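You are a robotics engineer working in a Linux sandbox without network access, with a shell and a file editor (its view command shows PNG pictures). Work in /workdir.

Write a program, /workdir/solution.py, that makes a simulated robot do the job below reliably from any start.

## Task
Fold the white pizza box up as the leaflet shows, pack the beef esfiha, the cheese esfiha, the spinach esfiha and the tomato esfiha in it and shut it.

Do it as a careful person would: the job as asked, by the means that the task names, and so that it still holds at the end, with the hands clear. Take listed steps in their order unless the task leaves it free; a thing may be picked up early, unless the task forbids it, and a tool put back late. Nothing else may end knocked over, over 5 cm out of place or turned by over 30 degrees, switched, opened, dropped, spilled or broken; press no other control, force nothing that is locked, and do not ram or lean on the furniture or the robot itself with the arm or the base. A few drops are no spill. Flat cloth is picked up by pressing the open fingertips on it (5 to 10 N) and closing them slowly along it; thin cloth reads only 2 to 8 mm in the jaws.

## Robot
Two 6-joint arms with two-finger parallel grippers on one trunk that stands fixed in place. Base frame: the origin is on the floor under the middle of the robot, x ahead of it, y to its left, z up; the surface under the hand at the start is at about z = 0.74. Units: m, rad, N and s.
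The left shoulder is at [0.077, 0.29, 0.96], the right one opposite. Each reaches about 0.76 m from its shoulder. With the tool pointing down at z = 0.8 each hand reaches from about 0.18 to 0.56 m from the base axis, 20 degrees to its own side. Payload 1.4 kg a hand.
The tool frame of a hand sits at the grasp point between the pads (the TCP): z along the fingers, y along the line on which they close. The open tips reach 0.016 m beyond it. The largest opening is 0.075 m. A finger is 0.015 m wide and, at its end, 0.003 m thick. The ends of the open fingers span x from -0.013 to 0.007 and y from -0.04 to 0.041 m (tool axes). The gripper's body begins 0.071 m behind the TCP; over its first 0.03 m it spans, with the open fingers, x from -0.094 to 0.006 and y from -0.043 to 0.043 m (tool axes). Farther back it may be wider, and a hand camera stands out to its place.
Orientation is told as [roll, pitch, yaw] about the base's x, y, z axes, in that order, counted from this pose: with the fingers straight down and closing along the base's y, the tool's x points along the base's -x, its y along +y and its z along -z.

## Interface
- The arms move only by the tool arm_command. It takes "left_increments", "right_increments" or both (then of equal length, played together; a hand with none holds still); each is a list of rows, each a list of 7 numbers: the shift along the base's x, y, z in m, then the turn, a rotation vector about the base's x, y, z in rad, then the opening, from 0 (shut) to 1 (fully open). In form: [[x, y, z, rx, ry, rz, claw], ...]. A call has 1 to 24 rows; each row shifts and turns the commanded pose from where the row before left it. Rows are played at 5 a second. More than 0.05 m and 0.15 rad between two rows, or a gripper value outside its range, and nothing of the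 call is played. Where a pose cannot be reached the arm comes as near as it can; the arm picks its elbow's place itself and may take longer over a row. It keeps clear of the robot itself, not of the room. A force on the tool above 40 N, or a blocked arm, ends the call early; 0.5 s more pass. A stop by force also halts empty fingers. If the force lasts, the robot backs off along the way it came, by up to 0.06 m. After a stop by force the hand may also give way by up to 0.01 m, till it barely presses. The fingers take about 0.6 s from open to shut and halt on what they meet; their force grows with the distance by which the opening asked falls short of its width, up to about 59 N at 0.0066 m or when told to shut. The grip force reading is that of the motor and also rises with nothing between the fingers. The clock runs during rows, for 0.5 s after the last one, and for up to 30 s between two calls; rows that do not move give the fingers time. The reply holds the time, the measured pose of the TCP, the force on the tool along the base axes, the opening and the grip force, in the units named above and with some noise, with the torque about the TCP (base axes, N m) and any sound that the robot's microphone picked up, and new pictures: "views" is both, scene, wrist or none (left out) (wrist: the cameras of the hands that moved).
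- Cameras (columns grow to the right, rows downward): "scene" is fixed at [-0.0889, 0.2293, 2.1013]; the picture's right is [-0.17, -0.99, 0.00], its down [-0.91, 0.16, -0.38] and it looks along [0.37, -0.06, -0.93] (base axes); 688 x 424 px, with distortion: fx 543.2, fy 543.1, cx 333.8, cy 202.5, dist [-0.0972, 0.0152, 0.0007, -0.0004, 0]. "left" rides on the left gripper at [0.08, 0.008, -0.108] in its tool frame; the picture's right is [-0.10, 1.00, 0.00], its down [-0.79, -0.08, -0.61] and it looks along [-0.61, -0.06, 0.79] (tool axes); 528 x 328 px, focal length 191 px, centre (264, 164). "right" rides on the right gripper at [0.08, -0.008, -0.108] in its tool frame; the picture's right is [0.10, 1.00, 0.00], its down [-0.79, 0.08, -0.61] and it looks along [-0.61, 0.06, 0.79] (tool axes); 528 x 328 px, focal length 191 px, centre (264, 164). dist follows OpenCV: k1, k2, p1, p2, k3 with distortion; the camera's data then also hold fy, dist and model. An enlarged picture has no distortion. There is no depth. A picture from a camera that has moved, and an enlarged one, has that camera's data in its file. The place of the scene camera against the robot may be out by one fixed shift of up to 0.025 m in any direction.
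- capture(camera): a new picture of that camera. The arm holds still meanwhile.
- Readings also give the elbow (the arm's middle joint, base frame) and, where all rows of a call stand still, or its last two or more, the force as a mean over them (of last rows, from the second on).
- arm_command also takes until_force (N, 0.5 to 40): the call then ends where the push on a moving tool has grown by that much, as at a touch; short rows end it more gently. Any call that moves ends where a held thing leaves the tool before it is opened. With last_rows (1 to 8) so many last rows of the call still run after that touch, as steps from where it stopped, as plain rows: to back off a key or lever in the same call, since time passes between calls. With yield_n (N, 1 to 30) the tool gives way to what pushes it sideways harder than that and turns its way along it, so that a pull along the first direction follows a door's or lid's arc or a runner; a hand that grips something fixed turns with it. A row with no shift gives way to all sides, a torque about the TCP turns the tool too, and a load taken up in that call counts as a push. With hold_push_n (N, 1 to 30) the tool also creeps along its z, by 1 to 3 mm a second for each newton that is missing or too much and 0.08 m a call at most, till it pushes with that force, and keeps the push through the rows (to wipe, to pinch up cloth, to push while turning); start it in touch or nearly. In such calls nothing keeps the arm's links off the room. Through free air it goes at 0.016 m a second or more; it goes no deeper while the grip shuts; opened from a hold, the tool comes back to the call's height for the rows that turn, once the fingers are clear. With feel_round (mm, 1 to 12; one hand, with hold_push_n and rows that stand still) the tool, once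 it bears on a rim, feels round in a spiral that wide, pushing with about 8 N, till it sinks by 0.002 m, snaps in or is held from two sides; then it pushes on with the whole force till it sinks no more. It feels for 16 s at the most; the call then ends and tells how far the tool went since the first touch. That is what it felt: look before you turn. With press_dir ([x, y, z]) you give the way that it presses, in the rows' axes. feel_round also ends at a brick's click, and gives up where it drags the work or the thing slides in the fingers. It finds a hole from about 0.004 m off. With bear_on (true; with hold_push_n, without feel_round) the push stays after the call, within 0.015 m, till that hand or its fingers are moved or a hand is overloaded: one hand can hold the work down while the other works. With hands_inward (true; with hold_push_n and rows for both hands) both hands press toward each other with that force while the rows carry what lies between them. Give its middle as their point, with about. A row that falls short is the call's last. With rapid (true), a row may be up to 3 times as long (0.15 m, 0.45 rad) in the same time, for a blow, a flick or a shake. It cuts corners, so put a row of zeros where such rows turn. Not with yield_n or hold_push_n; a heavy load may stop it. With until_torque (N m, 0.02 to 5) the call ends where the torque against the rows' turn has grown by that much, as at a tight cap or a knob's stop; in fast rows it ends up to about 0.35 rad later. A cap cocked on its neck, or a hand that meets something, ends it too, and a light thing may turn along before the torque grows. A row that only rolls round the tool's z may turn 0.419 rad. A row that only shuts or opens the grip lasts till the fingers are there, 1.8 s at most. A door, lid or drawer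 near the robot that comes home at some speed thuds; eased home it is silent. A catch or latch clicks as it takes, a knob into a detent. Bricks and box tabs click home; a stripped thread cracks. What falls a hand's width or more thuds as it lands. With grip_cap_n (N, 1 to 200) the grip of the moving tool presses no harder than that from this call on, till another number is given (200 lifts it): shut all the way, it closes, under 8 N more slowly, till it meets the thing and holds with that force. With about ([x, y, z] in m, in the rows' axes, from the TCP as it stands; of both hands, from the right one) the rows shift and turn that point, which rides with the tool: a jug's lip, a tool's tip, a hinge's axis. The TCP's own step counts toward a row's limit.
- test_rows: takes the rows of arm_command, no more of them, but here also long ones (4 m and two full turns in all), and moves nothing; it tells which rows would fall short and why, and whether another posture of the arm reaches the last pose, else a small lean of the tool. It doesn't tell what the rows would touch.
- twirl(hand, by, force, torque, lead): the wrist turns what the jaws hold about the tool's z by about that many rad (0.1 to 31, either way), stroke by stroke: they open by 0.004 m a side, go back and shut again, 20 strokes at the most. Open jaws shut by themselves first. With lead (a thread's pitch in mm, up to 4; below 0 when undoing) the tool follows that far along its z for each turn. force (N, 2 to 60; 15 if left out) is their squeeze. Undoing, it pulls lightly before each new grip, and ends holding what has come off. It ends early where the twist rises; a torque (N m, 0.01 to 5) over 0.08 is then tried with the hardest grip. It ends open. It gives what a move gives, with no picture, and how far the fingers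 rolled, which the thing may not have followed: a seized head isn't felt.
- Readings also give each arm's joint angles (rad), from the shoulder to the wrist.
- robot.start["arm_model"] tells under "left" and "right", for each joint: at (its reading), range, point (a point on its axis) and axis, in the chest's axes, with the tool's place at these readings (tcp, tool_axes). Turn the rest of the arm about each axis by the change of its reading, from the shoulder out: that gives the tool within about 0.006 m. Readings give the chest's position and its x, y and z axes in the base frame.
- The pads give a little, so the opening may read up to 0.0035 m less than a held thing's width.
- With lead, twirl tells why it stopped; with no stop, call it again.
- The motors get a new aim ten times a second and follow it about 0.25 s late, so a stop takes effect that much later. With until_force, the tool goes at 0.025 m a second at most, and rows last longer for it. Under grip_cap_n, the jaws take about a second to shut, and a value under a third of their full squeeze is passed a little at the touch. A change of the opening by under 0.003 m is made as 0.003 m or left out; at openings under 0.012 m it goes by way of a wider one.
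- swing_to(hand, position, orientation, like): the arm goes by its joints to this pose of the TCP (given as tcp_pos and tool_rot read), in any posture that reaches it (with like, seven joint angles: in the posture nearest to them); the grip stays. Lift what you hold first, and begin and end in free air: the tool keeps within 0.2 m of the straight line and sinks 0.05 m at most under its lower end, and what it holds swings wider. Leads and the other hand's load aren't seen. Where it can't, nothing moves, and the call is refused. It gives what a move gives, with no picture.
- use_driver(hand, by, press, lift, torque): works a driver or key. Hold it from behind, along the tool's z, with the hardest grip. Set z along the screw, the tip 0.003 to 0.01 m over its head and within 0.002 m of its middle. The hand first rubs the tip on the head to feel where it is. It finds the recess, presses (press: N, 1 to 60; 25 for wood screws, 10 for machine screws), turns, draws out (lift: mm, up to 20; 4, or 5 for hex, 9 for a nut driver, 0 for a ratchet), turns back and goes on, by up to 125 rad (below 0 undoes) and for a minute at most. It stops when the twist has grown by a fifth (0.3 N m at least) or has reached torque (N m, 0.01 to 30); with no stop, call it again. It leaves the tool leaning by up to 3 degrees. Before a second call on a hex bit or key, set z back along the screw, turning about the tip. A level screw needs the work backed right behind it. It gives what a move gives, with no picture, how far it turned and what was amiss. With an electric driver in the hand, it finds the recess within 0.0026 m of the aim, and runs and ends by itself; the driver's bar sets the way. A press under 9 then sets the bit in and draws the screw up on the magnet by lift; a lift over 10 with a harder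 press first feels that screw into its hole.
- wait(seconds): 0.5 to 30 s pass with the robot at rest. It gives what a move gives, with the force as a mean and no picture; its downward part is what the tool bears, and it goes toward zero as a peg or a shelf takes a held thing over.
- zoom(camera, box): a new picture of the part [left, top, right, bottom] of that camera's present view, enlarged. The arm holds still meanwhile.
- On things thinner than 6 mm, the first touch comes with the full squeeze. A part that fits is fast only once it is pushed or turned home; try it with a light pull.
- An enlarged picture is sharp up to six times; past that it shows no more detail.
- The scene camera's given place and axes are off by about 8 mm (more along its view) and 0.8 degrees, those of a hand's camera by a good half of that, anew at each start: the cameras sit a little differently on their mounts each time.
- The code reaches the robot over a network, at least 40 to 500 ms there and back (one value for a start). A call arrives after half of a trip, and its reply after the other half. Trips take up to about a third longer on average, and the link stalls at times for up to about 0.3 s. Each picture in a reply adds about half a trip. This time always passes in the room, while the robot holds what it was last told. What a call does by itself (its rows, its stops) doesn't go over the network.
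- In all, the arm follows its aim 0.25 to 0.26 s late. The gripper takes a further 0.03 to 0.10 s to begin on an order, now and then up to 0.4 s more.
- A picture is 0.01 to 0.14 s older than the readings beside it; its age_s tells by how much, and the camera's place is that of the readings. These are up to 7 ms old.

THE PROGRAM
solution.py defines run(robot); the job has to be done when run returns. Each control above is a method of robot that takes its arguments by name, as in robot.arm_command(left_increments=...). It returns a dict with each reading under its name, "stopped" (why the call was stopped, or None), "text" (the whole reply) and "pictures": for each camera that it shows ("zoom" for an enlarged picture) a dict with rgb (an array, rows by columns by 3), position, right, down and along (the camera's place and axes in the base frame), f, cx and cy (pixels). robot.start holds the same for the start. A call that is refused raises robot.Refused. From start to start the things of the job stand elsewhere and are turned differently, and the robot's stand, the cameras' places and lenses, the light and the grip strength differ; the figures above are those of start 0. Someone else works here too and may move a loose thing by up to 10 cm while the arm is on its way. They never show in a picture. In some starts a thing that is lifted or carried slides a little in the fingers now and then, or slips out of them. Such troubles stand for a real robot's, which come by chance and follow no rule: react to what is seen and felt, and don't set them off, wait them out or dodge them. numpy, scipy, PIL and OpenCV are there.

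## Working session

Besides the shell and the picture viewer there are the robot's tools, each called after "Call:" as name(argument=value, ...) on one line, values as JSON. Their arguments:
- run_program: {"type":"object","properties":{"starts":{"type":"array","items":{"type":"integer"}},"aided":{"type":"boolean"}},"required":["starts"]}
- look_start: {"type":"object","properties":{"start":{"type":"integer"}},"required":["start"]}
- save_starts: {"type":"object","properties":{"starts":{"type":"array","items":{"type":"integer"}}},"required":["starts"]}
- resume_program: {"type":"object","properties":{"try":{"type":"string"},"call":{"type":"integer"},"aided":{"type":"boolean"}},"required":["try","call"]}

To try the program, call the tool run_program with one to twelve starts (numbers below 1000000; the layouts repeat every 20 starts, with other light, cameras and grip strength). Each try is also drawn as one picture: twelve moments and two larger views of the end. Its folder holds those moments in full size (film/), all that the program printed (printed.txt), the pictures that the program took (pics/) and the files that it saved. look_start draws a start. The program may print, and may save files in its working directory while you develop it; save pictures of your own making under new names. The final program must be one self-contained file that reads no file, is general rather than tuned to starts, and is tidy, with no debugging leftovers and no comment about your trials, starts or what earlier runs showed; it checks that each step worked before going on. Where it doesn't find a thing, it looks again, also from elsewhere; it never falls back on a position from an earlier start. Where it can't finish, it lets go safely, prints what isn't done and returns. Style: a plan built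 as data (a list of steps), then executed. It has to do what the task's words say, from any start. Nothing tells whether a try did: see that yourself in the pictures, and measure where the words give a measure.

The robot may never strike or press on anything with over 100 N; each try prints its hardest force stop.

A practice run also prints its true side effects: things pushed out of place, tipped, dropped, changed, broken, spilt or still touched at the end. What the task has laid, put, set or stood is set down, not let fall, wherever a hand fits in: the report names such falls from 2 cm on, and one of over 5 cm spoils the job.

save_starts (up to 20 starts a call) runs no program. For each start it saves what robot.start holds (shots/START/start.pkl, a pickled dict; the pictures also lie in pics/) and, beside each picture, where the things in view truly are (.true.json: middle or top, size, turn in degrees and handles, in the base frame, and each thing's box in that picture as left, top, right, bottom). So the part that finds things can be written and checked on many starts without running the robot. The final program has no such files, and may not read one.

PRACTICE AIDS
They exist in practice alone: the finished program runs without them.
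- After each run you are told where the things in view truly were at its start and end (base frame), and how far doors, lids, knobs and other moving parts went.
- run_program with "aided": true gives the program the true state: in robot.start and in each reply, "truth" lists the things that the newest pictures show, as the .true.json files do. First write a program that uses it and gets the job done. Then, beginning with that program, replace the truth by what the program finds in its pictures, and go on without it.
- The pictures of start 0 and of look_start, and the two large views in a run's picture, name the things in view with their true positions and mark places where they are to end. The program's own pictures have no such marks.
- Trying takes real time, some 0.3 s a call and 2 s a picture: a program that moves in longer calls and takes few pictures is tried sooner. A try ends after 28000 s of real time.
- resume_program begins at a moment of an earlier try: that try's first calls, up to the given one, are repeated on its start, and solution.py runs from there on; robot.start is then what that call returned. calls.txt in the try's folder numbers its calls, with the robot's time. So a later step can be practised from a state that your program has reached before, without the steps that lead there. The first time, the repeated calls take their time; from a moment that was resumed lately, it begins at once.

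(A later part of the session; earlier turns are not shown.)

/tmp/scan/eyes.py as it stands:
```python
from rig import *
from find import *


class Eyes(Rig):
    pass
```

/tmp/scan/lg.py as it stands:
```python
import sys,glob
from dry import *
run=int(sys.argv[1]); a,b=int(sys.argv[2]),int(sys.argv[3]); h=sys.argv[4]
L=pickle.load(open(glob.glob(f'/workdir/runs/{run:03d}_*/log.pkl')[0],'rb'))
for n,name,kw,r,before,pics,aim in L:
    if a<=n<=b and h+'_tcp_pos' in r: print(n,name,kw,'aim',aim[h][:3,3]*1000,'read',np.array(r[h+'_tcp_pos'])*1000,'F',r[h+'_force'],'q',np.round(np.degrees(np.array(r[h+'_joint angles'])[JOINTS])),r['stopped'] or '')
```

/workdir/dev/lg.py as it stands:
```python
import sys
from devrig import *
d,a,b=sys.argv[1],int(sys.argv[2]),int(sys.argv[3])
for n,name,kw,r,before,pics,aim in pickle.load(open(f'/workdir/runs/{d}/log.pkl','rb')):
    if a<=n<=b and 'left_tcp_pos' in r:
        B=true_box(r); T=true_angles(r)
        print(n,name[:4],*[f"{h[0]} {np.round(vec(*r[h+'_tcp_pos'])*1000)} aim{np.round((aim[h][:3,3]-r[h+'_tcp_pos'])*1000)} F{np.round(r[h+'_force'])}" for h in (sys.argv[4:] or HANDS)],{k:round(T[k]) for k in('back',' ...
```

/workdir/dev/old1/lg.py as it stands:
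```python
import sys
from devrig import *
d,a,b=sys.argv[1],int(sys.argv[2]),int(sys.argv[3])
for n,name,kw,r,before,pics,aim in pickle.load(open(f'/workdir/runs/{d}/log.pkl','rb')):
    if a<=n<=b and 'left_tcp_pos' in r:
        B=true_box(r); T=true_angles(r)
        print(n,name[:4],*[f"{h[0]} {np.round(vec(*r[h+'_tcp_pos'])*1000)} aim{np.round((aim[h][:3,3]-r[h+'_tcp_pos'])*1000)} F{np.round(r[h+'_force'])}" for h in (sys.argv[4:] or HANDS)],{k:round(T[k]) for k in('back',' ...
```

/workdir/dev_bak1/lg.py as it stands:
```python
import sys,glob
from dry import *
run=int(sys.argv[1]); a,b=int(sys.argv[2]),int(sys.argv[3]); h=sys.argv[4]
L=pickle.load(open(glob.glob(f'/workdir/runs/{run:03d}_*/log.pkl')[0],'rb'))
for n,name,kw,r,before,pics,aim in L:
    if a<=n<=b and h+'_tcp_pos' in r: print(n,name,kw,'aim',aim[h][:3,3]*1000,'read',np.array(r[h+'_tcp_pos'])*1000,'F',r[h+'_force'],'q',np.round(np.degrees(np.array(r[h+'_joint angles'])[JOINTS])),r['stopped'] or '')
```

```bash
cd /workdir/dev; sed -n 301,600p job.py
```

```text
        self.play({h: [(moved(T, UP * .003), None, NONE) for T in paths[i]] + [(paths[i, -1], None, NONE)]}, step=.012, turn=.06)
        now = self.tool(h) @ held
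        W.base = box_pose(*now[:2, 3], np.arctan2(now[1, 0], now[0, 0]))
        self.play({h: [(paths[i, -1], .04, NONE)] * 3 + [(moved(paths[i, -1], UP * .05), None, NONE)]}, grip_cap_n=200)
        W.doubt(**{wall: (max(W.angles[wall], 84), 4)})

    def standing(self):
        return [name for name in ('sideN', 'sideF', 'front') if self.world.angles[name] > 65]

    def way_to(self, target):
        """Five poses from the box's place to another, in its own axes."""
        shift, shares = inv(self.world.base) @ target, np.linspace(0, 1, 5)
        return pose(rot(np.outer(shares, rotvec(shift[:3, :3]))), np.outer(shares, shift[:3, 3]))

    def pack(self, name):
        """Lifts an esfiha with a light grip and sets it down in a free corner of the box."""
        h, lift, yaws, tilts = 'right', UP * .065, np.arange(-100, 101, 10), np.arange(0, 41, 8)
        there = [at for k, at in self.food.items() if k != name and self.in_box(k)]
        spots = apply(self.in_world(np.eye(4)), SPOTS)
        spot = spots[np.argmax([min([np.linalg.norm(at - taken) for taken in there] + [.07]) for at in spots])]

        def around(at, yaw, tilt):
            yaw = yaw + self.heading(h, at)
            return placed(down(yaw, tilt, yaw), TIP - UP * .005, at + UP * .009)

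        def costs(at, opening):
            T = around(at, yaws, tilts[:, None])
            S = self.stance(h, np.array([T, moved(T, lift)]), opening)
            cost = squeeze(S.own.min(0), .015) + squeeze(S.gap_to_things(self.cloud(leave=[name])).min(0), .008)
            return cost + (yaws / 200) ** 2 + (tilts[:, None] / 80) ** 2
        put_cost = costs(spot, .064)
        yield put_cost.min()
        self.look_for_food(name)
        for _ in range(5):
            was, g = self.food[name], grid(tilts, yaws, yaws)
            opening = .066 if self.in_box(name) else WIDE
            cost = (costs(was, opening)[:, :, None] + put_cost[:, None]).ravel() + ((g[:, 1] - g[:, 2]) / 200) ** 2 + self.waver(len(g))
            best = np.argsort(cost)[:60]
            arcs = np.stack([around(was + (spot - was) * t + lift, g[best, 1:] @ (1 - t, t), g[best, 0]) for t in np.linspace(0, 1, 9)], 1)
            cost = cost[best] + squeeze(self.stance(h, arcs, .055).own.min(1), .012)
            self.trace('plan', None, None, (g[best[cost.argmin()]], round(cost.min(), 2)))
            if cost.min() > HOPELESS / 2:
                raise Trouble('the fingers do not get round it')
            arc = arcs[cost.argmin()]
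            self.travel(right=(moved(arc[0], -UP * .01), opening))
            if (pick := self.close_in(h, name, moved(arc[0], -lift))) is not None:
                return self.carry(h, name, pick, arc, moved(arc[-1], -lift - UP * .001))
        raise Trouble('it is not where it was')

    def close_in(self, h, name, pick):
        """Comes down to just over an esfiha, looking on the way. Gives the pose in which to grip it, or None if it has been moved."""
        was, view = self.food[name], self.picture(h)
        if name not in self.food_in(view):
            self.look_for_food(name)
        elif np.linalg.norm(self.food[name] - was) < .012:
            pick = moved(pick, self.food[name] - was)
            self.go(h, moved(pick, UP * .023))
            if lies_still(view, self.picture(h), self.food[name]):
                return pick
            self.trace('shift', None, None, name)
            self.look_for_food(name)
        return None

    def carry(self, h, name, pick, arc, put):
        self.go(h, moved(pick, UP * .008))
        self.feel(h, pick, lowest_tip(pick[:3, :3]), FOOD_FLOOR)
        self.play({h: [(pick, None, NONE)] * 2})
        self.play({h: [(pick, 0, NONE)] * 10}, grip_cap_n=4)
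        self.trace('gripped', h, TIP, (self.last[h + '_opening'] * 1000, self.last[h + '_finger_force']))
        for leg in (moved(pick, UP * vec([.004])), moved(pick, UP * vec([.03], [.065])), arc[1:], moved(put, UP * vec([.03], [.012], [.004], [0], [0])), []):
            if not .04 < self.last[h + '_opening'] < .062:
                raise Trouble('it is not in the fingers')
            self.carrying = pick, put
            self.play({h: [(T, None, NONE) for T in leg]}, step=.02, turn=.1, carrying=True)
            self.trace('carry', h, TIP, (self.last[h + '_opening'] * 1000, self.last[h + '_finger_force']))
        self.play({h: [(put, .064, NONE)] * 4})
        self.carrying, self.food[name] = (), apply(put, TIP) * (1, 1, 0) + UP * FOOD_FLOOR
        self.set_down.add(name)
        self.play({h: [(moved(put, UP * .07), None, NONE)]}, grip_cap_n=200)

    def in_box(self, name):
        return name in self.food and np.abs(apply(inv(self.world.base), self.food[name])[:2]).max() < .075

    def twist(self, name, tip, heading, leans, firsts, lasts, us, vs, rests, ends):
        """Pinches a panel and twists it past its angle of rest, while the folds that carry it go to their ends. A lesser twist is held for longer."""
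        W, (parent, hinge, axis, _) = self.world, PANELS[name]

        def poses(ways, shares, ends=ends, back=False):
            flip, lean, first, last = ways.T
            start = {**W.angles, **rests} if back else W.angles
            first = start[name] + first * (not back)
            carrier = np.array([panel_poses(FLAT, {**start, **{k: start[k] + (a - start[k]) * t for k, a in ends.items()}})[parent] for t in shares])
            turn = turn_about(hinge, axis, np.radians(first[:, None] + np.outer(last - first, shares)))
            R, out = edgewise(heading + lean, flip), np.cross(UP, axis)
            return carrier @ turn @ placed(R, TIP, vec(*tip, 0) + np.outer(np.maximum(-R @ HEEL @ out - .016, 0), out))[:, None]
        g, shares, away = grid((0, 1), leans, firsts, lasts), np.linspace(0, 1, 7), pose(p=-UP * .05)
        paths = self.in_world(np.concatenate([poses(g, [0]) @ away, poses(g, [0], back=True) @ away, poses(g, shares)], 1))
        cost = (g[:, 1] / 50) ** 2 + ((g[:, 2] - firsts[0]) / 40) ** 2 + (lasts[0] - g[:, 3]) / 25
        cost += squeeze(self.stance('left', self.in_world(poses(g, shares, {})), .003).gap_to_things(self.cloud(leave=[name] + [parent] * (parent != 'lid')), .045).min(1), .003)
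        plans = [(*self.pair(h, paths, cost, .003, us, vs, [{name: lasts[0]}]), h) for h in HANDS]
        cost, i, hold, h = min(plans, key=lambda plan: plan[0])
        yield cost
        self.trace('plan', None, None, (h, [round(float(p[0]), 2) for p in plans], g[i], apply(inv(W.base) @ hold, TIP)[:2] * 1000))
        path, back = poses(g[i:i + 1], np.linspace(0, 1, 15))[0], poses(g[i:i + 1], np.linspace(1, 0, 7), back=True)[0]
        swing = apply(poses(g[i:i + 1] * (1, 1, 0, 1), [0])[0, 0], TIP) - apply(path[0], TIP)
        over, grip = moved(path[0], swing / 2), .034 + np.linalg.norm(swing)
        self.begin(h, self.in_world(over @ away), grip, hold, 18)
        self.work(h, np.array([over, path[0], path[0], path[0]]), grips=(grip, .012, 0, 0))
        self.trace('pinched', h, TIP, self.last[h + '_opening'] * 1000)
        if not .001 < self.last[h + '_opening'] < .005:
            raise Trouble('the card is not between the fingers')
        self.work(h, path)
        self.call('wait', seconds=2.5 + .6 * float(lasts[0] - g[i, 3]))
        self.trace('twisted', h, TIP, '')
        self.work(h, back)
        self.work(h, back[-1], grips=.025)
        self.work(h, back[-1] @ away)
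        self.let_go(other(h))
        W.doubt(**{k: (None, 5) for k in lineage(parent)})

    def fold_ear(self, name):
        W, side, (s, end) = self.world, PANELS[name][0], np.sign(PANELS[name][1][:2])
        upright = {side: 90} if W.angles[side] < 80 else {}
        vs = [-.055, 0, .055] + [-.175, -.125] * bool(W.angles['front'] < 10) + [.19, .25] * bool(W.angles['lid'] + W.angles['back'] < 10)
        return self.twist(name, (s * .118, end * .128), 90 + s * 90, (-24, -12, 0, 12, 24), (-10, 5, 20), (164, 158, 151, 144), (-.055, 0, .055), vs, {name: 90, **upright}, upright)

    def crease_flap(self):
        return self.twist('flap', (0, .343), -90, (-45, -30, -15, 0, 15, 30, 45), (0,), (130, 123, 115), INSIDE, INSIDE, {'flap': 68}, {'back': 15})

    def raise_lid(self):
        """Prises up the end of the lid and takes it up until the back wall stands."""
        W, h = self.world, 'left'
        # back, lid, flap, tilt of the hand (degrees), depth (mm), push on the face and toward the box (N)
        rise = vec((1, .5, 0, 25, 4, .5, 5), (1.5, 1, 0, 42, 7, .5, 4), (3, 2.5, 0, 42, 18, 1, 3), (8, 7, 1, 42, 22, 1.5, 0), (20, 10, 1, 42, 22, 1.5, 0),
                   (35, 9, 1, 42, 22, 1.5, 0), (50, 9, 1, 40, 22, 1.5, 0), (65, 9, 1, 38, 22, 1.5, 0), (80, 9, 1, 35, 22, 1.5, 0), (90, 15, 2, 35, 22, 2, 0),
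                   (90, 30, 2, 35, 22, 2, 0))
        states = [dict(zip(('back', 'lid', 'flap'), row)) for row in rise]
        g = grid((-.04, 0, .04), (0, 1), (5, 10, 15), (-15, 15))
        ways = Grasp('flap', *g.T)
        paths = self.in_world(np.concatenate([ways.level().pushing([{}], 0), ways.pushing(states, rise[:, 4] / 1000, wedge=rise[:, 3])], 1))
        cost = .3 * (g[:, 0] / .1) ** 2 + ((g[:, 2] - 12) / 20) ** 2 + self.footing(ways)[0]
        cost, i, hold = self.pair(h, paths, cost, WIDE, INSIDE, INSIDE, states[-3:], -ways.out * 6)
        yield cost
        self.trace('plan', None, None, (cost, g[i] * (1000, 1, 1, 1), apply(inv(W.base) @ hold, TIP)[:2] * 1000))
        grasp = Grasp('flap', *g[i])
        self.begin(h, moved(paths[i, 0], W.base[:3, :3] @ grasp.out * .008 + UP * .035), WIDE, hold, 22)
        self.prise(h, grasp, [{}], 8, .27)
        poses = grasp.pushing(states, rise[:, 4] / 1000, wedge=rise[:, 3])
        forces = free_edge('flap', states)[2] * rise[:, 5:6] - np.outer(rise[:, 6], grasp.out)
        for k in range(len(poses)):
            self.work(h, poses[k], forces[k])
            self.trace('rise', h, TIP, np.round((self.local(h) - poses[k])[1:3, 3] * 1000))
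        self.work(h, np.r_[poses[:4:-1], moved(poses[5], vec((0, .03, 0), (0, .09, .04)))])
        self.let_go(other(h))
        W.doubt(flap=(None, 3))

    def roll_front(self):
        """Raises the front wall and rolls its end over the ears with one finger, then pinches the double wall till its tabs take."""
        W, h = self.world, 'right'
        # front, top, inner, tilt of the hand (degrees), depth or opening (mm), push on the face and toward the box (N)
        rise = vec((3, 2, 1, 25, 4, 1, 7), (4, 3, 2, 42, 7, 1, 6), (8, 6, 5, 42, 18, 1.5, 5), (14, 8, 7, 42, 20, 3.5, 1), (25, 8, 7, 42, 20, 3.5, 0),
                   (40, 7, 6, 40, 20, 3, 0), (55, 5, 5, 35, 20, 3, 0), (70, 5, 5, 28, 20, 3, 0), (90, 6, 6, 20, 18, 4, 0))
        roll = vec((40, 0, 0, 30, 52, 0, 0), (65, 3, 3, 30, 52, 2, 0), (90, 6, 6, 28, 52, 4, 0), (91, 20, 10, 26, 52, 7, 0), (91, 40, 8, 24, 54, 6, 0),
                   (91, 60, 8, 22, 56, 6, 0), (91, 80, 8, 20, 56, 6, 0), (90, 90, 15, 16, 52, 7, 0), (90, 90, 30, 10, 44, 7, 0), (90, 90, 45, 4, 36, 6, 0),
                   (90, 90, 60, 0, 27, 4, 0), (90, 90, 75, 0, 18, 2, 0), (90, 90, 90, 0, 10, 0, 0))

        def states(table):
            return [dict(zip(('front', 'top', 'inner'), row)) for row in table]

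        def forces(table):
            return free_edge('inner', states(table))[2] * table[:, 5:6] + np.outer(table[:, 6], (0, 1, 0))

        def rising(grasp):
            return grasp.pushing(states(rise), rise[:, 4] / 1000, wedge=rise[:, 3])

        def rolling(flip, lean):
            depth = np.interp(np.arange(-len(roll), 0), (-5, -3, -1), (.012, .003, .004))
            return Grasp('inner', 0 * flip, flip, 0 * flip, lean).pushing(states(roll), depth, -roll[:, 4] / 2000 - .002 * (roll[:, 3] > 12), roll[:, 3])
        flat, g = W.angles['front'] < 25, grid((-.02, 0, .02), (1,), (5, 10, 15), (-15, 15), (-20, -10, 0, 10, 20))
        roll[:, :3] = np.maximum(roll[:, :3], [min(W.angles[name], 75) for name in ('front', 'top', 'inner')])
        ways = Grasp('inner', *g.T[:4])
        paths = [ways.level().pushing([{}], 0), rising(ways)[:, [1, 5, 8]]] * int(flat) + [rolling(g[:, 1], g[:, 4])[:, ::2]]
        paths = self.in_world(np.concatenate(paths, 1))
        cost = .3 * (g[:, 0] / .1) ** 2 + ((g[:, 2] - 12) / 20) ** 2 + (g[:, 4] / 40) ** 2 + self.footing(ways)[0] * flat
        cost, i, hold = self.pair(h, paths, cost, .05, (-.05, -.025, 0, .025, .05), (0, .02, .04, .06), states(roll)[2::4], -ways.out * 10)
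        yield cost
        self.trace('plan', None, None, (cost, g[i] * (1000, 1, 1, 1, 1), apply(inv(W.base) @ hold, TIP)[:2] * 1000))
        grasp = Grasp('inner', *g[i, :4])
        self.begin(h, moved(paths[i, 0], W.base[:3, :3] @ grasp.out * (.008 if flat else .05) + UP * .035), WIDE, hold, 26)
        if flat:
            self.prise(h, grasp, [{}], 10, .1)
            poses = rising(grasp)
            for k in range(len(poses)):
                self.work(h, poses[k], forces(rise)[k])
                self.trace('rise', h, TIP, np.round((self.local(h) - poses[k])[1:3, 3] * 1000))
                self.keep_to(h, poses[k], 'the wall does not rise')
            self.work(h, np.r_[poses[:4:-1], moved(poses[5], vec((0, -.02, 0), (0, -.09, 0)))])
        poses, self.clicks = rolling(g[i, 1], g[i, 4]), 0
        self.work(h, moved(poses[0], grasp.out * .05), grips=roll[0, 4] / 1000)
        for k in range(len(poses)):
            self.work(h, poses[k], forces(roll)[k], roll[k, 4] / 1000)
            self.trace('roll', h, TIP, (np.round((self.local(h) - poses[k])[1:3, 3] * 1000), self.last[h + '_opening'], self.last[h + '_finger_force']))
            self.keep_to(h, poses[k], 'the wall does not roll over')
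        self.latch(h, poses[-1])
        self.work(h, poses[-1], grips=.03, grip_cap_n=200)
        self.work(h, moved(poses[-1], UP * .06))
        self.let_go(other(h))
        W.doubt(fearN=(90, 2), fearF=(90, 2), sideN=(90, 2), sideF=(90, 2))

    def latch(self, h, T):
        """Pinches the double wall, rocking to lift its tabs over the floor, then strokes it down with an ever lighter grip till both tabs click."""
        for rock in (0, 8, 14, 14):
            rocked = placed(spin((1, 0, 0), rock) @ T[:3, :3], TIP, apply(T, TIP))
            self.work(h, np.array([T] * 4 + [rocked] * 3 + [T] * 2), grips=0, grip_cap_n=200)
            self.trace('down', h, TIP, (rock, self.last[h + '_opening'] * 1000, self.last[h + '_finger_force']))
            if self.last[h + '_opening'] < .004:
                raise Trouble('the wall is not between the fingers')
            for cap in (32, 24, 17, 13, 10):
                if self.last[h + '_opening'] < .0115 and self.clicks < 2:
                    self.work(h, np.array([T] * 3), -UP * (10 if cap > 30 else 20), grip_cap_n=cap)
                    self.trace('down', h, TIP, (cap, self.last[h + '_opening'] * 1000, self.last[h + '_finger_force']))
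            self.work(h, T)
            if self.clicks > 1:
                return
            self.work(h, np.array([T] * 3), grips=.018, grip_cap_n=200)

    def pointing(self, h, hinge, tips, tilts, grip, outward):
        """Poses that bring a fingertip to these places, the hand pointing inward across a hinge and leaning as suits the arm."""
        g = grid((0, 1), (-30, -20, -10, 0, 10, 20, 30))
        grasp = Grasp(hinge, 0 * g[:, 0], g[:, 0], 45 + 0 * g[:, 0], g[:, 1])
        poses = placed(grasp.attitude(tilts + 0 * g[:, :1]), grasp.finger(np.reshape(outward, -1)), tips)
        S = self.stance(h, self.in_world(np.concatenate([moved(poses[:, :1], grasp.out * .05), poses], 1)), grip)
        cost = (g[:, 1] / 30) ** 2 + squeeze(S.reach.min(1), .02) + squeeze(S.body.min(1), .02) + squeeze(S.gap_to_things(cKDTree(self.others()), 1).min(1), .02)
        return cost.min(), poses[cost.argmin()]

    def shut(self):
        """The left hand brings the lid over and ends astride the back edge, while the right one backs the front wall."""
        W = self.world
        # back, lid, tilt of the hand (degrees), fingertip from the hinge and opening (mm), push on the face and toward the hinge (N)
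        over = vec((45, 10, 55, 165, 20, .6, 0), (56, 12, 55, 160, 20, .9, .3), (62, 13, 55, 125, 40, 1.2, .6), (68, 14, 55, 90, 70, 1.8, .9),
                   (74, 15, 55, 65, 70, 2.5, 1.2), (84, 17, 52, 55, 70, 3.2, 1), (90, 22, 50, 55, 70, 4, 0), (90, 32, 47, 55, 70, 5, 0),
                   (90, 45, 43, 55, 70, 5, 0), (90, 58, 40, 55, 70, 5, 0), (90, 68, 37, 55, 70, 4.5, 0))
        now = W.angles['back'], min(W.angles['lid'], 60)
        over = over[over[:, :2].sum(1) > min(sum(now), 150)]
        over = np.r_[[(*now, *over[0, 2:5], 0, 0)], over]
        tips, normal, along = outer_face('lid', [dict(back=a, lid=b) for a, b in over[:, :2]], over[:, 3] / 1000)
        grips, off = over[:, 4] / 1000, -normal[0] * .022
        cost, left = self.pointing('left', 'lid', tips, over[:, 2], .07, -grips / 2 - .001)
        right = self.pointing('right', 'front', vec((0, -.0985, .028)), vec(45), 0, 0)[1][0]
        yield cost + self.pointing('right', 'front', vec((0, -.13, .11), (0, -.07, .11), (0, -.08, .04)), vec(40, 12, 14), .06, 0)[0]
        self.travel(right=(self.in_world(moved(right, AHEAD * .025 + UP * .01)), 0), left=(self.in_world(moved(left[0], off - AHEAD * .045)), grips[0]))
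        self.see('right')
        self.work('right', moved(right, np.outer((.015, .005, .001), AHEAD)))
        self.holding['right'] = NONE, vec(.8, .8, 0)
        self.work('left', moved(left[0], np.array([off - AHEAD * .045, off])))
        self.work('left', left, normal * over[:, 5:6] - along * over[:, 6:], grips, step=.012)
        self.trace('over', 'left', TIP, np.round((self.local('left') - left[-1])[1:3, 3] * 1000))
        self.let_go('right', W.base[:3, :3] @ AHEAD * .03)
        W.doubt(.003, 1, back=(90, 1), lid=(68, 4))
        self.tuck_flap()

    def tuck_flap(self):
        """With the left hand behind the back wall, the right one comes astride the lid's end: one finger bends the flap in, the other takes the lid down."""
        W, h = self.world, 'right'
        astride, push = inv(self.in_world(np.eye(4))) @ self.goal['left'], self.push['left'] @ W.base[:3, :3]
        self.work(h, moved(self.pointing(h, 'front', vec((0, -.13, .1)), vec(40), .06, 0)[1][0], vec((0, -.01, -.03), (0, 0, .015))), grips=.06)
        self.see(h)
        lid, flap = min(W.angles['lid'], 71), W.angles['flap']
        # lid, flap (degrees), outer fingertip from the flap's hinge and off its face (mm), push on the flap and on the lid (N)
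        tuck = vec((lid - 4, flap, 31, 14, 0, 0), (lid, flap, 31, 3, 0, 0), (73, 78, 31, 0, 1, 1), (73, 94, 31, 0, 3, 1), (73, 110, 30, 0, 4.5, 1), (77, 110, 30, 0, 4.5, 1.5),
                   (80.5, 107, 26, 0, 4, 1.5), (81, 96, 16, 0, 2, 1.5), (81.5, 90, 8, 22, 0, 1.5), (87, 90, 13, 24, 0, 3), (91, 90, 15, 24, 0, 4), (91, 90, 15, 24, 0, 7))
        states = [dict(back=90, lid=a, flap=b) for a, b in tuck[:, :2]]
        outer, normal, _ = outer_face('flap', states, tuck[:, 2] / 1000)
        inner, inward, _ = outer_face('lid', states, .152)
        outer, forces = outer - normal * tuck[:, 3:4] / 1000, normal * tuck[:, 4:5] + inward * tuck[:, 5:]
        span = inner - outer
        poses = self.pointing(h, 'front', (outer + inner) / 2, np.degrees(np.arctan2(span[:, 2], span[:, 1])), .05, 0)[1]
        lag = NONE
        for k, (T, force, grip) in enumerate(zip(poses, forces, np.linalg.norm(span, axis=1))):
            self.play({h: self.path(moved(T, lag), force, grip), 'left': self.path(astride, push * (k < 3) - force * (0, .8, 0))})
            miss = (self.local(h) - T)[:3, 3]
            self.trace('tuck', 'right', TIP, (np.round(miss[1:] * 1000), round(grip * 1000)))
            lag = np.clip(lag - miss * (0, .7, .7), (0, -.01, -.005), (0, .015, .005))
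        self.let_go('left', W.base[:3, :3] @ vec(0, .02, .04))
        self.trace('home', 'right', TIP, '')
        self.let_go(h, UP * .05)
        self.trace('home', 'right', TIP, '')

    def press_lid(self):
        """Presses the end of a lid that stands ajar down onto the walls."""
        h = 'right'
        cost, poses = self.pointing(h, 'front', vec(0, -.055, 0) + np.outer((.12, .05, .05), UP), vec(10, 10, 10), 0, 0)
        yield cost
        self.travel(left=(PARK['left'], None), right=(self.in_world(poses[0]), 0))
        self.see(h)
        self.work(h, poses[1:], np.outer((3, 8), -UP), step=.008)
        self.trace('home', 'right', TIP, '')
        self.let_go(h, UP * .05)
```

```bash
cd /workdir/dev; awk '$1>=676 && $1<=712' ../runs/087_start72/trace.txt | cut -c1-230 | head -50; python3 lg.py 087_start72 686 706 left | cut -c1-200 | head -40
```

```text
676 rise l [ 45.8 202.4 234. ] F [4. 5. 0.] [-1. -1.] lid=23 [-1.3 -5.8 -0.7]
677 rise l [ 45.6 142.4 261.2] F [-2.  0. -3.] [-2. -0.] bearN=87 [-1.5 -5.8 -0.6]
678 rise l [ 45.1  79.5 271.8] F [1. 1. 0.] [-0.  0.]  [-1.5 -5.8 -0.6]
679 rise l [ 46.1  15.4 267. ] F [-2.  1.  0.] [-0.  1.] back=86 bearN=89 [-1.6 -5.9 -0.6]
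680 rise l [ 46.6 -31.6 244.1] F [-3.  1.  0.] [ 1. -2.] back=90 [-1.6 -5.9 -0.6]
686 locate (0.74, 97, inf) [-2.1 -6.9 -0.7]
686 box [360.  98.  -0.] [-0.1  3.  -0.2] lid=10(+1) bearN=90(-4) back=32(-2) top=80(-6)
686 plan ('left', [0.36, 30.0], array([  1.,  30.,   0., 130.]), array([0.1, 0.1])) 
690 see (0.44, 9) [-0.1  3.1 -0. ]
694 felt r [2.3 0.1 3.1] F [-4. -4. 10.] [12.   7.8 -0.6]  [-1.2  2.  -0.3]
697 see (0.41, 6) [-1.2  2.  -0.3]
698 pinched l [  2.3 293.4 157.4] F [-2.  8.  6.] 0.0 flap=3 [-2.5  8.   2.4]
698 BACK OFF the card is not between the fingers
706 locate (0.74, 104, 74.6) [-2.5  7.6  2.2]
706 box [366.  93.  -2.] [4.7 2.9 0.1] lid=13(-2) back=5(+2) top=80(-7)
710 locate (0.74, 75, 34.7) [4.8 3.  0.3]
710 box [362.  86.  -3.] [ 0.1 -3.3 -0.3] top=80(-7)
710 plan ('left', [0.98, 30.0], array([  1.,  45.,   0., 130.]), array([25.,  0.])) 
687 arm_ l [266. 200. 974.] aim[ 1. -1.  0.] F[ 1. -1.  0.] {'back': 32} 
688 arm_ l [327. 439. 931.] aim[-1. -3.  0.] F[-0.  1.  2.] {} 
689 wait l [327. 439. 931.] aim[-1. -3.  0.] F[0. 0. 1.] {} 
691 arm_ l [327. 439. 931.] aim[-0. -2.  0.] F[-0.  1.  2.] {} 
692 arm_ l [327. 439. 931.] aim[-0. -2.  0.] F[-0.  0.  0.] {} 
693 arm_ l [327. 439. 931.] aim[-0. -2.  0.] F[-0.  1.  0.] {} 
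694 arm_ l [327. 439. 931.] aim[-0. -2.  0.] F[-0.  0.  1.] {} 
695 arm_ l [327. 439. 931.] aim[-0. -2.  0.] F[-1.  1.  1.] {} 
696 wait l [327. 439. 931.] aim[-0. -2.  0.] F[-0. -1.  1.] {} 
698 arm_ l [357. 408. 904.] aim[-2. -7. -0.] F[-2.  8.  6.] {} 
699 arm_ l [358. 410. 904.] aim[-1. -2.  0.] F[-1. -0. -0.] {} 
700 arm_ l [339. 428. 940.] aim[-0.  2. -0.] F[-0. -1. -1.] {'back': 4} 
701 arm_ l [339. 428. 940.] aim[-1.  2. -1.] F[-0.  0. -0.] {'back': 5} 
702 arm_ l [339. 428. 940.] aim[-1.  2. -1.] F[ 0.  0. -1.] {'back': 5} 
703 arm_ l [339. 428. 940.] aim[-1.  2. -1.] F[0. 1. 0.] {'back': 5, 'lid': 13} 
704 arm_ l [270. 234. 974.] aim[0. 2. 1.] F[ 1. -0.  1.] {'back': 5, 'lid': 13} 
705 wait l [270. 234. 974.] aim[0. 2. 1.] F[ 2. -0.  1.] {'back': 5, 'lid': 13} 
```

```bash
cd /workdir/dev; awk '$1>=82 && $1<=246' ../runs/087_start72/trace.txt | grep -vE "locate|see " | cut -c1-200 | head -90
```

```text
82 table 0.297 0.706 
82 plan ('left', [0.55, 30.0], array([  0.,   1.,   5., -15.]), array([  6.2, -27.2])) 
90 felt r [ 12.9 -31.8   7.4] F [4. 3. 8.] [8.  7.2 4.4]  [-6.1 -0.5  0. ]
96 felt l [149.3  -1.   11.2] F [-2.  1. 13.] [ 4.  11.3 15.1]  [-5.9 -0.4 -0. ]
97 in l [146.   -2.9   8. ] F [12.  2.  8.]   [-9.   1.4  0.3]
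98 prise l [146.2  -3.    8.1] F [5. 4. 6.] [ 7.  -3.   5.5]  [-9.   1.4  0.3]
99 prise l [146.1  -3.    7.7] F [12.  2.  7.] [ 6.9 -3.   3.8]  [-9.   1.4  0.3]
100 prise l [146.2  -2.8   7.4] F [9. 3. 8.] [ 7.  -2.8  3.1]  [-9.   1.4  0.3]
101 prise l [144.5  -5.1  10.2] F [11.  5. 10.] [ 5.3 -5.1  5.9] sideF=2 [-9.   1.4  0.3]
102 prise l [146.1  -5.   12.3] F [13.  4.  3.] [ 7.5 -5.   3.2]  [-9.   1.4  0.3]
103 prise l [146.3  -4.5  12.8] F [7. 2. 1.] [ 8.8 -4.5 -1.3]  [-9.   1.4  0.3]
104 prise l [146.5  -4.3  17.4] F [15. -0. -2.] [10.8 -4.3 -2.2] sideF=7 [-9.   1.4  0.3]
105 prise l [145.8  -4.5  23.4] F [19. -1. -2.] [12.7 -4.5 -1.4] sideF=13 [-9.   1.4  0.3]
106 prise l [144.1  -3.8  28.9] F [15. -1. -3.] [13.6 -3.8 -0.1] sideF=20 [-8.8  1.4  0.1]
109 over l [128.8  -0.6  34.2] F [18.  0.  9.]  sideF=37 [-8.4  1.4  0.1]
110 over l [128.7  -0.1  33.6] F [14.  1.  9.]   [-8.   1.8 -0.2]
118 box [468. 239.  16.] [-0.  -0.3 -0.6] bearF=0(-15) sideF=23(+2)
122 box [472. 231.  15.] [ 4.  -8.  -1.2] bearF=0(-11)
122 plan ('left', [0.53, 30.0], array([  0.,   1.,   5., -15.]), array([ 11.7, -34.4])) 
130 felt r [ 13.  -32.6   5. ] F [1. 1. 7.] [8.  6.5 1.5] sideF=23 [-1.3 -7.6 -0.9]
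135 over l [88.4 -1.6 21.6] F [ 9. -1.  7.]  sideF=92 [-2.  -6.7 -0.8]
136 over l [88.3 -1.5 21.4] F [ 8. -0.  7.]   [-2.  -6.7 -0.8]
143 box [469. 240.  17.] [ 0.6 -1.9 -0.9] bearF=0(-16) sideF=53(-1)
147 box [465. 241.  17.] [-3.8 -1.  -0.3] fearF=0(-10)
147 plan ('left', [0.31, 30.0], array([-25.,   1.,  10., -15.]), array([  7.8, -24.5])) 
154 felt r [ 12.5 -33.5   4.3] F [-7. -4. 11.] [8.  8.2 3.7] sideF=53 [-8.   1.4  0.3]
159 over l [90.8 23.6 19.4] F [10. -0.  7.]  sideF=90 [-7.6  1.6  0.2]
160 over l [90.5 23.8 19.1] F [ 9. -0.  6.]   [-7.4  1.8  0.2]
171 box [463. 240.  18.] [-2.4 -2.8 -1.6] bearF=0(-14)
175 box [459. 250.  19.] [-6.5  6.8 -0.3] bearF=0(-11)
175 plan ('left', [0.65, 30.0], array([-25.,   1.,  10., -15.]), array([  5.6, -56.6])) 
183 felt r [ 12.5 -60.    4.1] F [-3. -1.  7.] [8.  6.4 0.5] sideF=54 [-9.1  4.8  0.1]
188 over l [91.2 24.4 20.4] F [10. -0.  6.]  sideF=90 [-8.4  4.  -0.1]
189 over l [90.6 24.7 19.5] F [ 9. -0.  6.]   [-8.2  4.2 -0.6]
201 box [458. 243.  21.] [-2.1 -1.5 -1.6] 
205 box [460. 240.  21.] [-0.3 -3.8 -1.7] 
205 plan ('left', [0.72, 30.0], array([-50.,   1.,  15., -15.]), array([ 14.1, -34.2])) 
205 BACK OFF no clear way for the hands
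217 box [460. 245.  21.] [-1.   0.9 -1.6] 
221 box [455. 246.  23.] [-5.9  2.  -0.2] 
221 plan ('left', [0.55, 30.0], array([-50.,   0.,  10., -15.]), array([  8.2, -54.4])) 
228 felt r [  7.2 -56.2   3.8] F [6. 2. 7.] [8.  6.3 0.2] sideF=55 [-0.9 -1.  -0.8]
233 over l [71.6 51.5 23. ] F [ 6.  1. 15.]  sideF=136 bearF=-3 fearF=-3 [ 0.2 -1.6 -1. ]
234 over l [71.5 51.4 22.9] F [ 5.  1. 16.]  sideF=139 bearF=-9 fearF=-9 [ 0.2 -1.6 -1. ]
245 box [459. 247.  22.] [-1.7  1.8 -1.3] sideF=82(-1)
```

```bash
cd /workdir/dev; cat space.py; cat t83.py; cat e30.py; ls ../runs/087_start72 ../runs/087_start72/film | head -60
```

```text
from world import *

TIP = vec(0, 0, .016)
WIDE = .075
NONE = vec(0, 0, 0)
STIFFNESS = vec(165, 305, 280, 15.5, 14, 10)
# Balls (link, x, y, z, radius in mm) that stand for an upright arm and its hand; those off the middle plane come in pairs.
BALLS = [(1, 0, 0, 0, 56), (1, 0, 0, 90, 42), (1, 0, 0, 180, 42), (2, -1, 0, 270, 71), (2, -51, 0, 351, 42), (2, -55, 0, 448, 35),
         (2, -59, 0, 509, 50), (3, -122, 0, 558, 34), (3, -125, 0, 592, 33), (3, -139, 15, 579, 19), (4, -64, 0, 573, 32), (4, -63, 0, 595, 33),
         (5, -42, 0, -95, 26), (5, -45, 32, -70, 20), (5, -90, 57, -59, 6), (5, 0, 57, -61, 8), (5, -95, 12, -82, 6), (5, 86, 0, -120, 24),
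         (5, 41, 0, -114, 12), (6, -53, 23, -51, 7), (6, -20, 6, -30, 12), (6, -1, 3, 0, 10)]
BALLS = np.array([(j, x, s * y, z, r) for j, x, y, z, r in BALLS for s in ((1, -1) if y else (1,))]) / (1, 1000, 1000, 1000, 1000)
LINK, RADIUS = BALLS[:, 0].astype(int), BALLS[:, 4]


@lru_cache(None)
def hand_skin(opening, step=.011):
    """Points on the skin of a hand, in tool coordinates."""
    pts = []
    for part in hand_shapes(opening):
        for a, b, c in part[ConvexHull(part).simplices]:
            n = int(max(np.linalg.norm(e) for e in (a - b, b - c, c - a)) / step) + 1
            pts += [a + (b - a) * i / n + (c - a) * j / n for i in range(n + 1) for j in range(n + 1 - i)]
    pts = np.array(pts)
    return pts[np.unique(np.round(pts / step), axis=0, return_index=True)[1]]


def _card_points(step=.005):
    pts = {}
    for name, (_, _, _, outline) in PANELS.items():
        lo, hi = outline.min(0) + 1e-4, outline.max(0) - 1e-4
        flat = grid(*[np.linspace(a, b, int((b - a) / step) + 2) for a, b in zip(lo, hi)], [0])
        pts[name] = flat[inside(outline, flat)]
    return pts


CARD_POINTS = _card_points()


def card_cloud(base, angles, leave=()):
    poses = panel_poses(base, angles)
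    return np.vstack([apply(poses[k], pts) for k, pts in CARD_POINTS.items() if k not in leave])


def pressing(world, h, q, force):
    """The joint angles to ask for so that the soft arm truly stands at q and there presses with its fingertips."""
    ch, told = world.chain[h], world.command_for(h, q)
    if force.any():
        told += (ch.jacobian(q, apply(ch.forward(q), TIP))[..., :3, :] * force[..., None]).sum(-2) / STIFFNESS
    return told


class Stance:
    """An arm at some true tool poses (or true joint angles): how much room it has there, in m."""

    def __init__(self, world, h, T=None, opening=0., q=None, force=NONE):
        ch = world.chain[h]
        q, spare = ch.solve(T) if q is None else (q, np.inf)
        told = pressing(world, h, q, force)
        self.q, self.T, self.opening, self.caution = q, ch.forward(q), opening, world.caution
        limits = .1 * np.minimum(told - ch.range[:, 0], ch.range[:, 1] - told).min(-1)
        self.reach = np.minimum(np.minimum(spare, ch.solve(ch.forward(told))[1]), limits) - world.caution
        F = ch.frames(np.stack([q, told]))
        links = [f @ inv(upright) @ pose(p=ch.stack[1]) for f, upright in zip(F, ch.upright[:5])] + [F[5] @ ch.tool] * 2
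        balls = BALLS[:, 1:4] + np.outer((LINK == 6) * np.sign(BALLS[:, 2]), (0, opening / 2, 0))
        self.balls = np.concatenate([apply(link, balls[LINK == j]) for j, link in enumerate(links)], -2)
        wrist, r = self.balls[..., LINK > 2, :], RADIUS[LINK > 2]
        platform = np.linalg.norm(wrist - np.clip(wrist, *PLATFORM[:2]), axis=-1) - PLATFORM[2]
        shoulder = np.linalg.norm(wrist[..., None, :] - self.balls[..., None, :2, :], axis=-1) - RADIUS[:2]
        pedestal = np.linalg.norm(wrist - np.clip(wrist, ch.points[0] * (1, 1, 0) + UP * .87, ch.points[0] * (1, 1, 0) + UP), axis=-1) - .048
        self.body = (np.minimum(np.minimum(platform, pedestal), shoulder.min(-1)) - r).min((0, -1)) - .005 - world.caution
        self.own = np.minimum(self.reach, self.body)

    def part(self, which):
        some = copy(self)
        some.T, some.balls = self.T[which], self.balls[:, which]
        return some

    def gap_to_arm(self, arm):
        """The least gap to the other arm, over all of that arm's poses."""
        gaps = []
        for mine, theirs in zip(self.balls, arm.balls):
            b = theirs.reshape(-1, 3)
            d = np.sqrt(np.maximum(dot(mine, mine)[..., None] + dot(b, b) - 2 * mine @ b.T, 0))
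            gaps.append(((d - np.resize(RADIUS, len(b))).min(-1) - RADIUS).min(-1))
        return np.minimum(*gaps) - .005 - self.caution

    def gap_to_things(self, cloud, tips=.025, most=.03):
        """The least gap to a cloud of points and, but for the fingertips, to the table."""
        skin = hand_skin(round(self.opening, 3))
        pts = apply(self.T, skin)
        gap = (pts[..., skin[:, 2] < TIP[2] - tips, 2] - TABLE - CARD).min(-1, initial=most)
        arm, r = self.balls[0][..., (LINK > 1) & (LINK < 5), :], RADIUS[(LINK > 1) & (LINK < 5)]
        gap = np.minimum(gap, (arm[..., 2] - r - TABLE).min(-1))
        if cloud.n:
            gap = np.minimum(gap, cloud.query(pts, distance_upper_bound=most)[0].min(-1) - .003)
            gap = np.minimum(gap, (cloud.query(arm, distance_upper_bound=.1)[0] - r).min(-1))
        return np.minimum(gap, most)


def squeeze(gap, wanted):
    """A cost that rises as a gap falls under what is wanted, steeply once it is gone."""
    return np.maximum(1 - gap / wanted, 0) ** 2 + np.maximum(-gap, 0) * 1000
from devrig import *
import sys
d,n0,h=sys.argv[1],int(sys.argv[2]),sys.argv[3]
import glob
S=pickle.load(open(sorted(glob.glob(f'/workdir/runs/{d}/state_*.pkl'))[0],'rb')); W=World(S['start'])
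for k,v in S['world'].items(): setattr(W,k,v)
ang=dict(W.angles)
for n,name,kw,r,before,pics,aim in pickle.load(open(f'/workdir/runs/{d}/log.pkl','rb')):
    if before: W.x,W.base=before['x'],before['base']
    if 'left_tcp_pos' in r: W.note(r); ang.update(true_angles(r))
    if n==n0: break
T=W.tool(h); ch=W.chain[h]
J=ch.jacobian(ch.solve(T)[0],apply(T,TIP)); f=-vec(*r[h+'_force']); bend=-J@(FLEX*(f@J[:3])); T=placed(rot(bend[3:])@T[:3,:3],TIP,apply(T,TIP)+bend[:3])
L=inv(W.base)@T; print(np.round(L*[1,1,1,1000],2))
P=panel_poses(np.eye(4),ang); skin=hand_skin(round(W.opening[h],3),.004); pts=apply(L,skin)
for k in PANELS:
    dd,i=cKDTree(apply(P[k],CARD_POINTS[k])).query(pts); j=dd.argmin()
    if dd[j]<.03: print(k,round(dd[j]*1000,1),'hand',skin[j]*1000,'box',pts[j]*1000)
def run(robot):
    A=resumed(robot,84); A.loud=True; A.mute=('felt',); A.go_on(7)
../runs/087_start72:
brief.txt
calls.txt
film
film.png
log.pkl
pics
printed.txt
solution.py
state_122.pkl
state_147.pkl
state_175.pkl
state_205.pkl
state_221.pkl
state_249.pkl
state_285.pkl
state_308.pkl
state_331.pkl
state_359.pkl
state_399.pkl
state_422.pkl
state_475.pkl
state_523.pkl
state_576.pkl
state_598.pkl
state_649.pkl
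state_686.pkl
state_710.pkl
state_726.pkl
state_744.pkl
state_783.pkl
state_795.pkl
state_807.pkl
state_82.pkl
state_833.pkl
trace.txt

../runs/087_start72/film:
00_0s.png
01_50s.png
02_102s.png
03_165s.png
04_274s.png
05_445s.png
06_644s.png
07_848s.png
08_1045s.png
09_1286s.png
10_1586s.png
11_1915s.png
```

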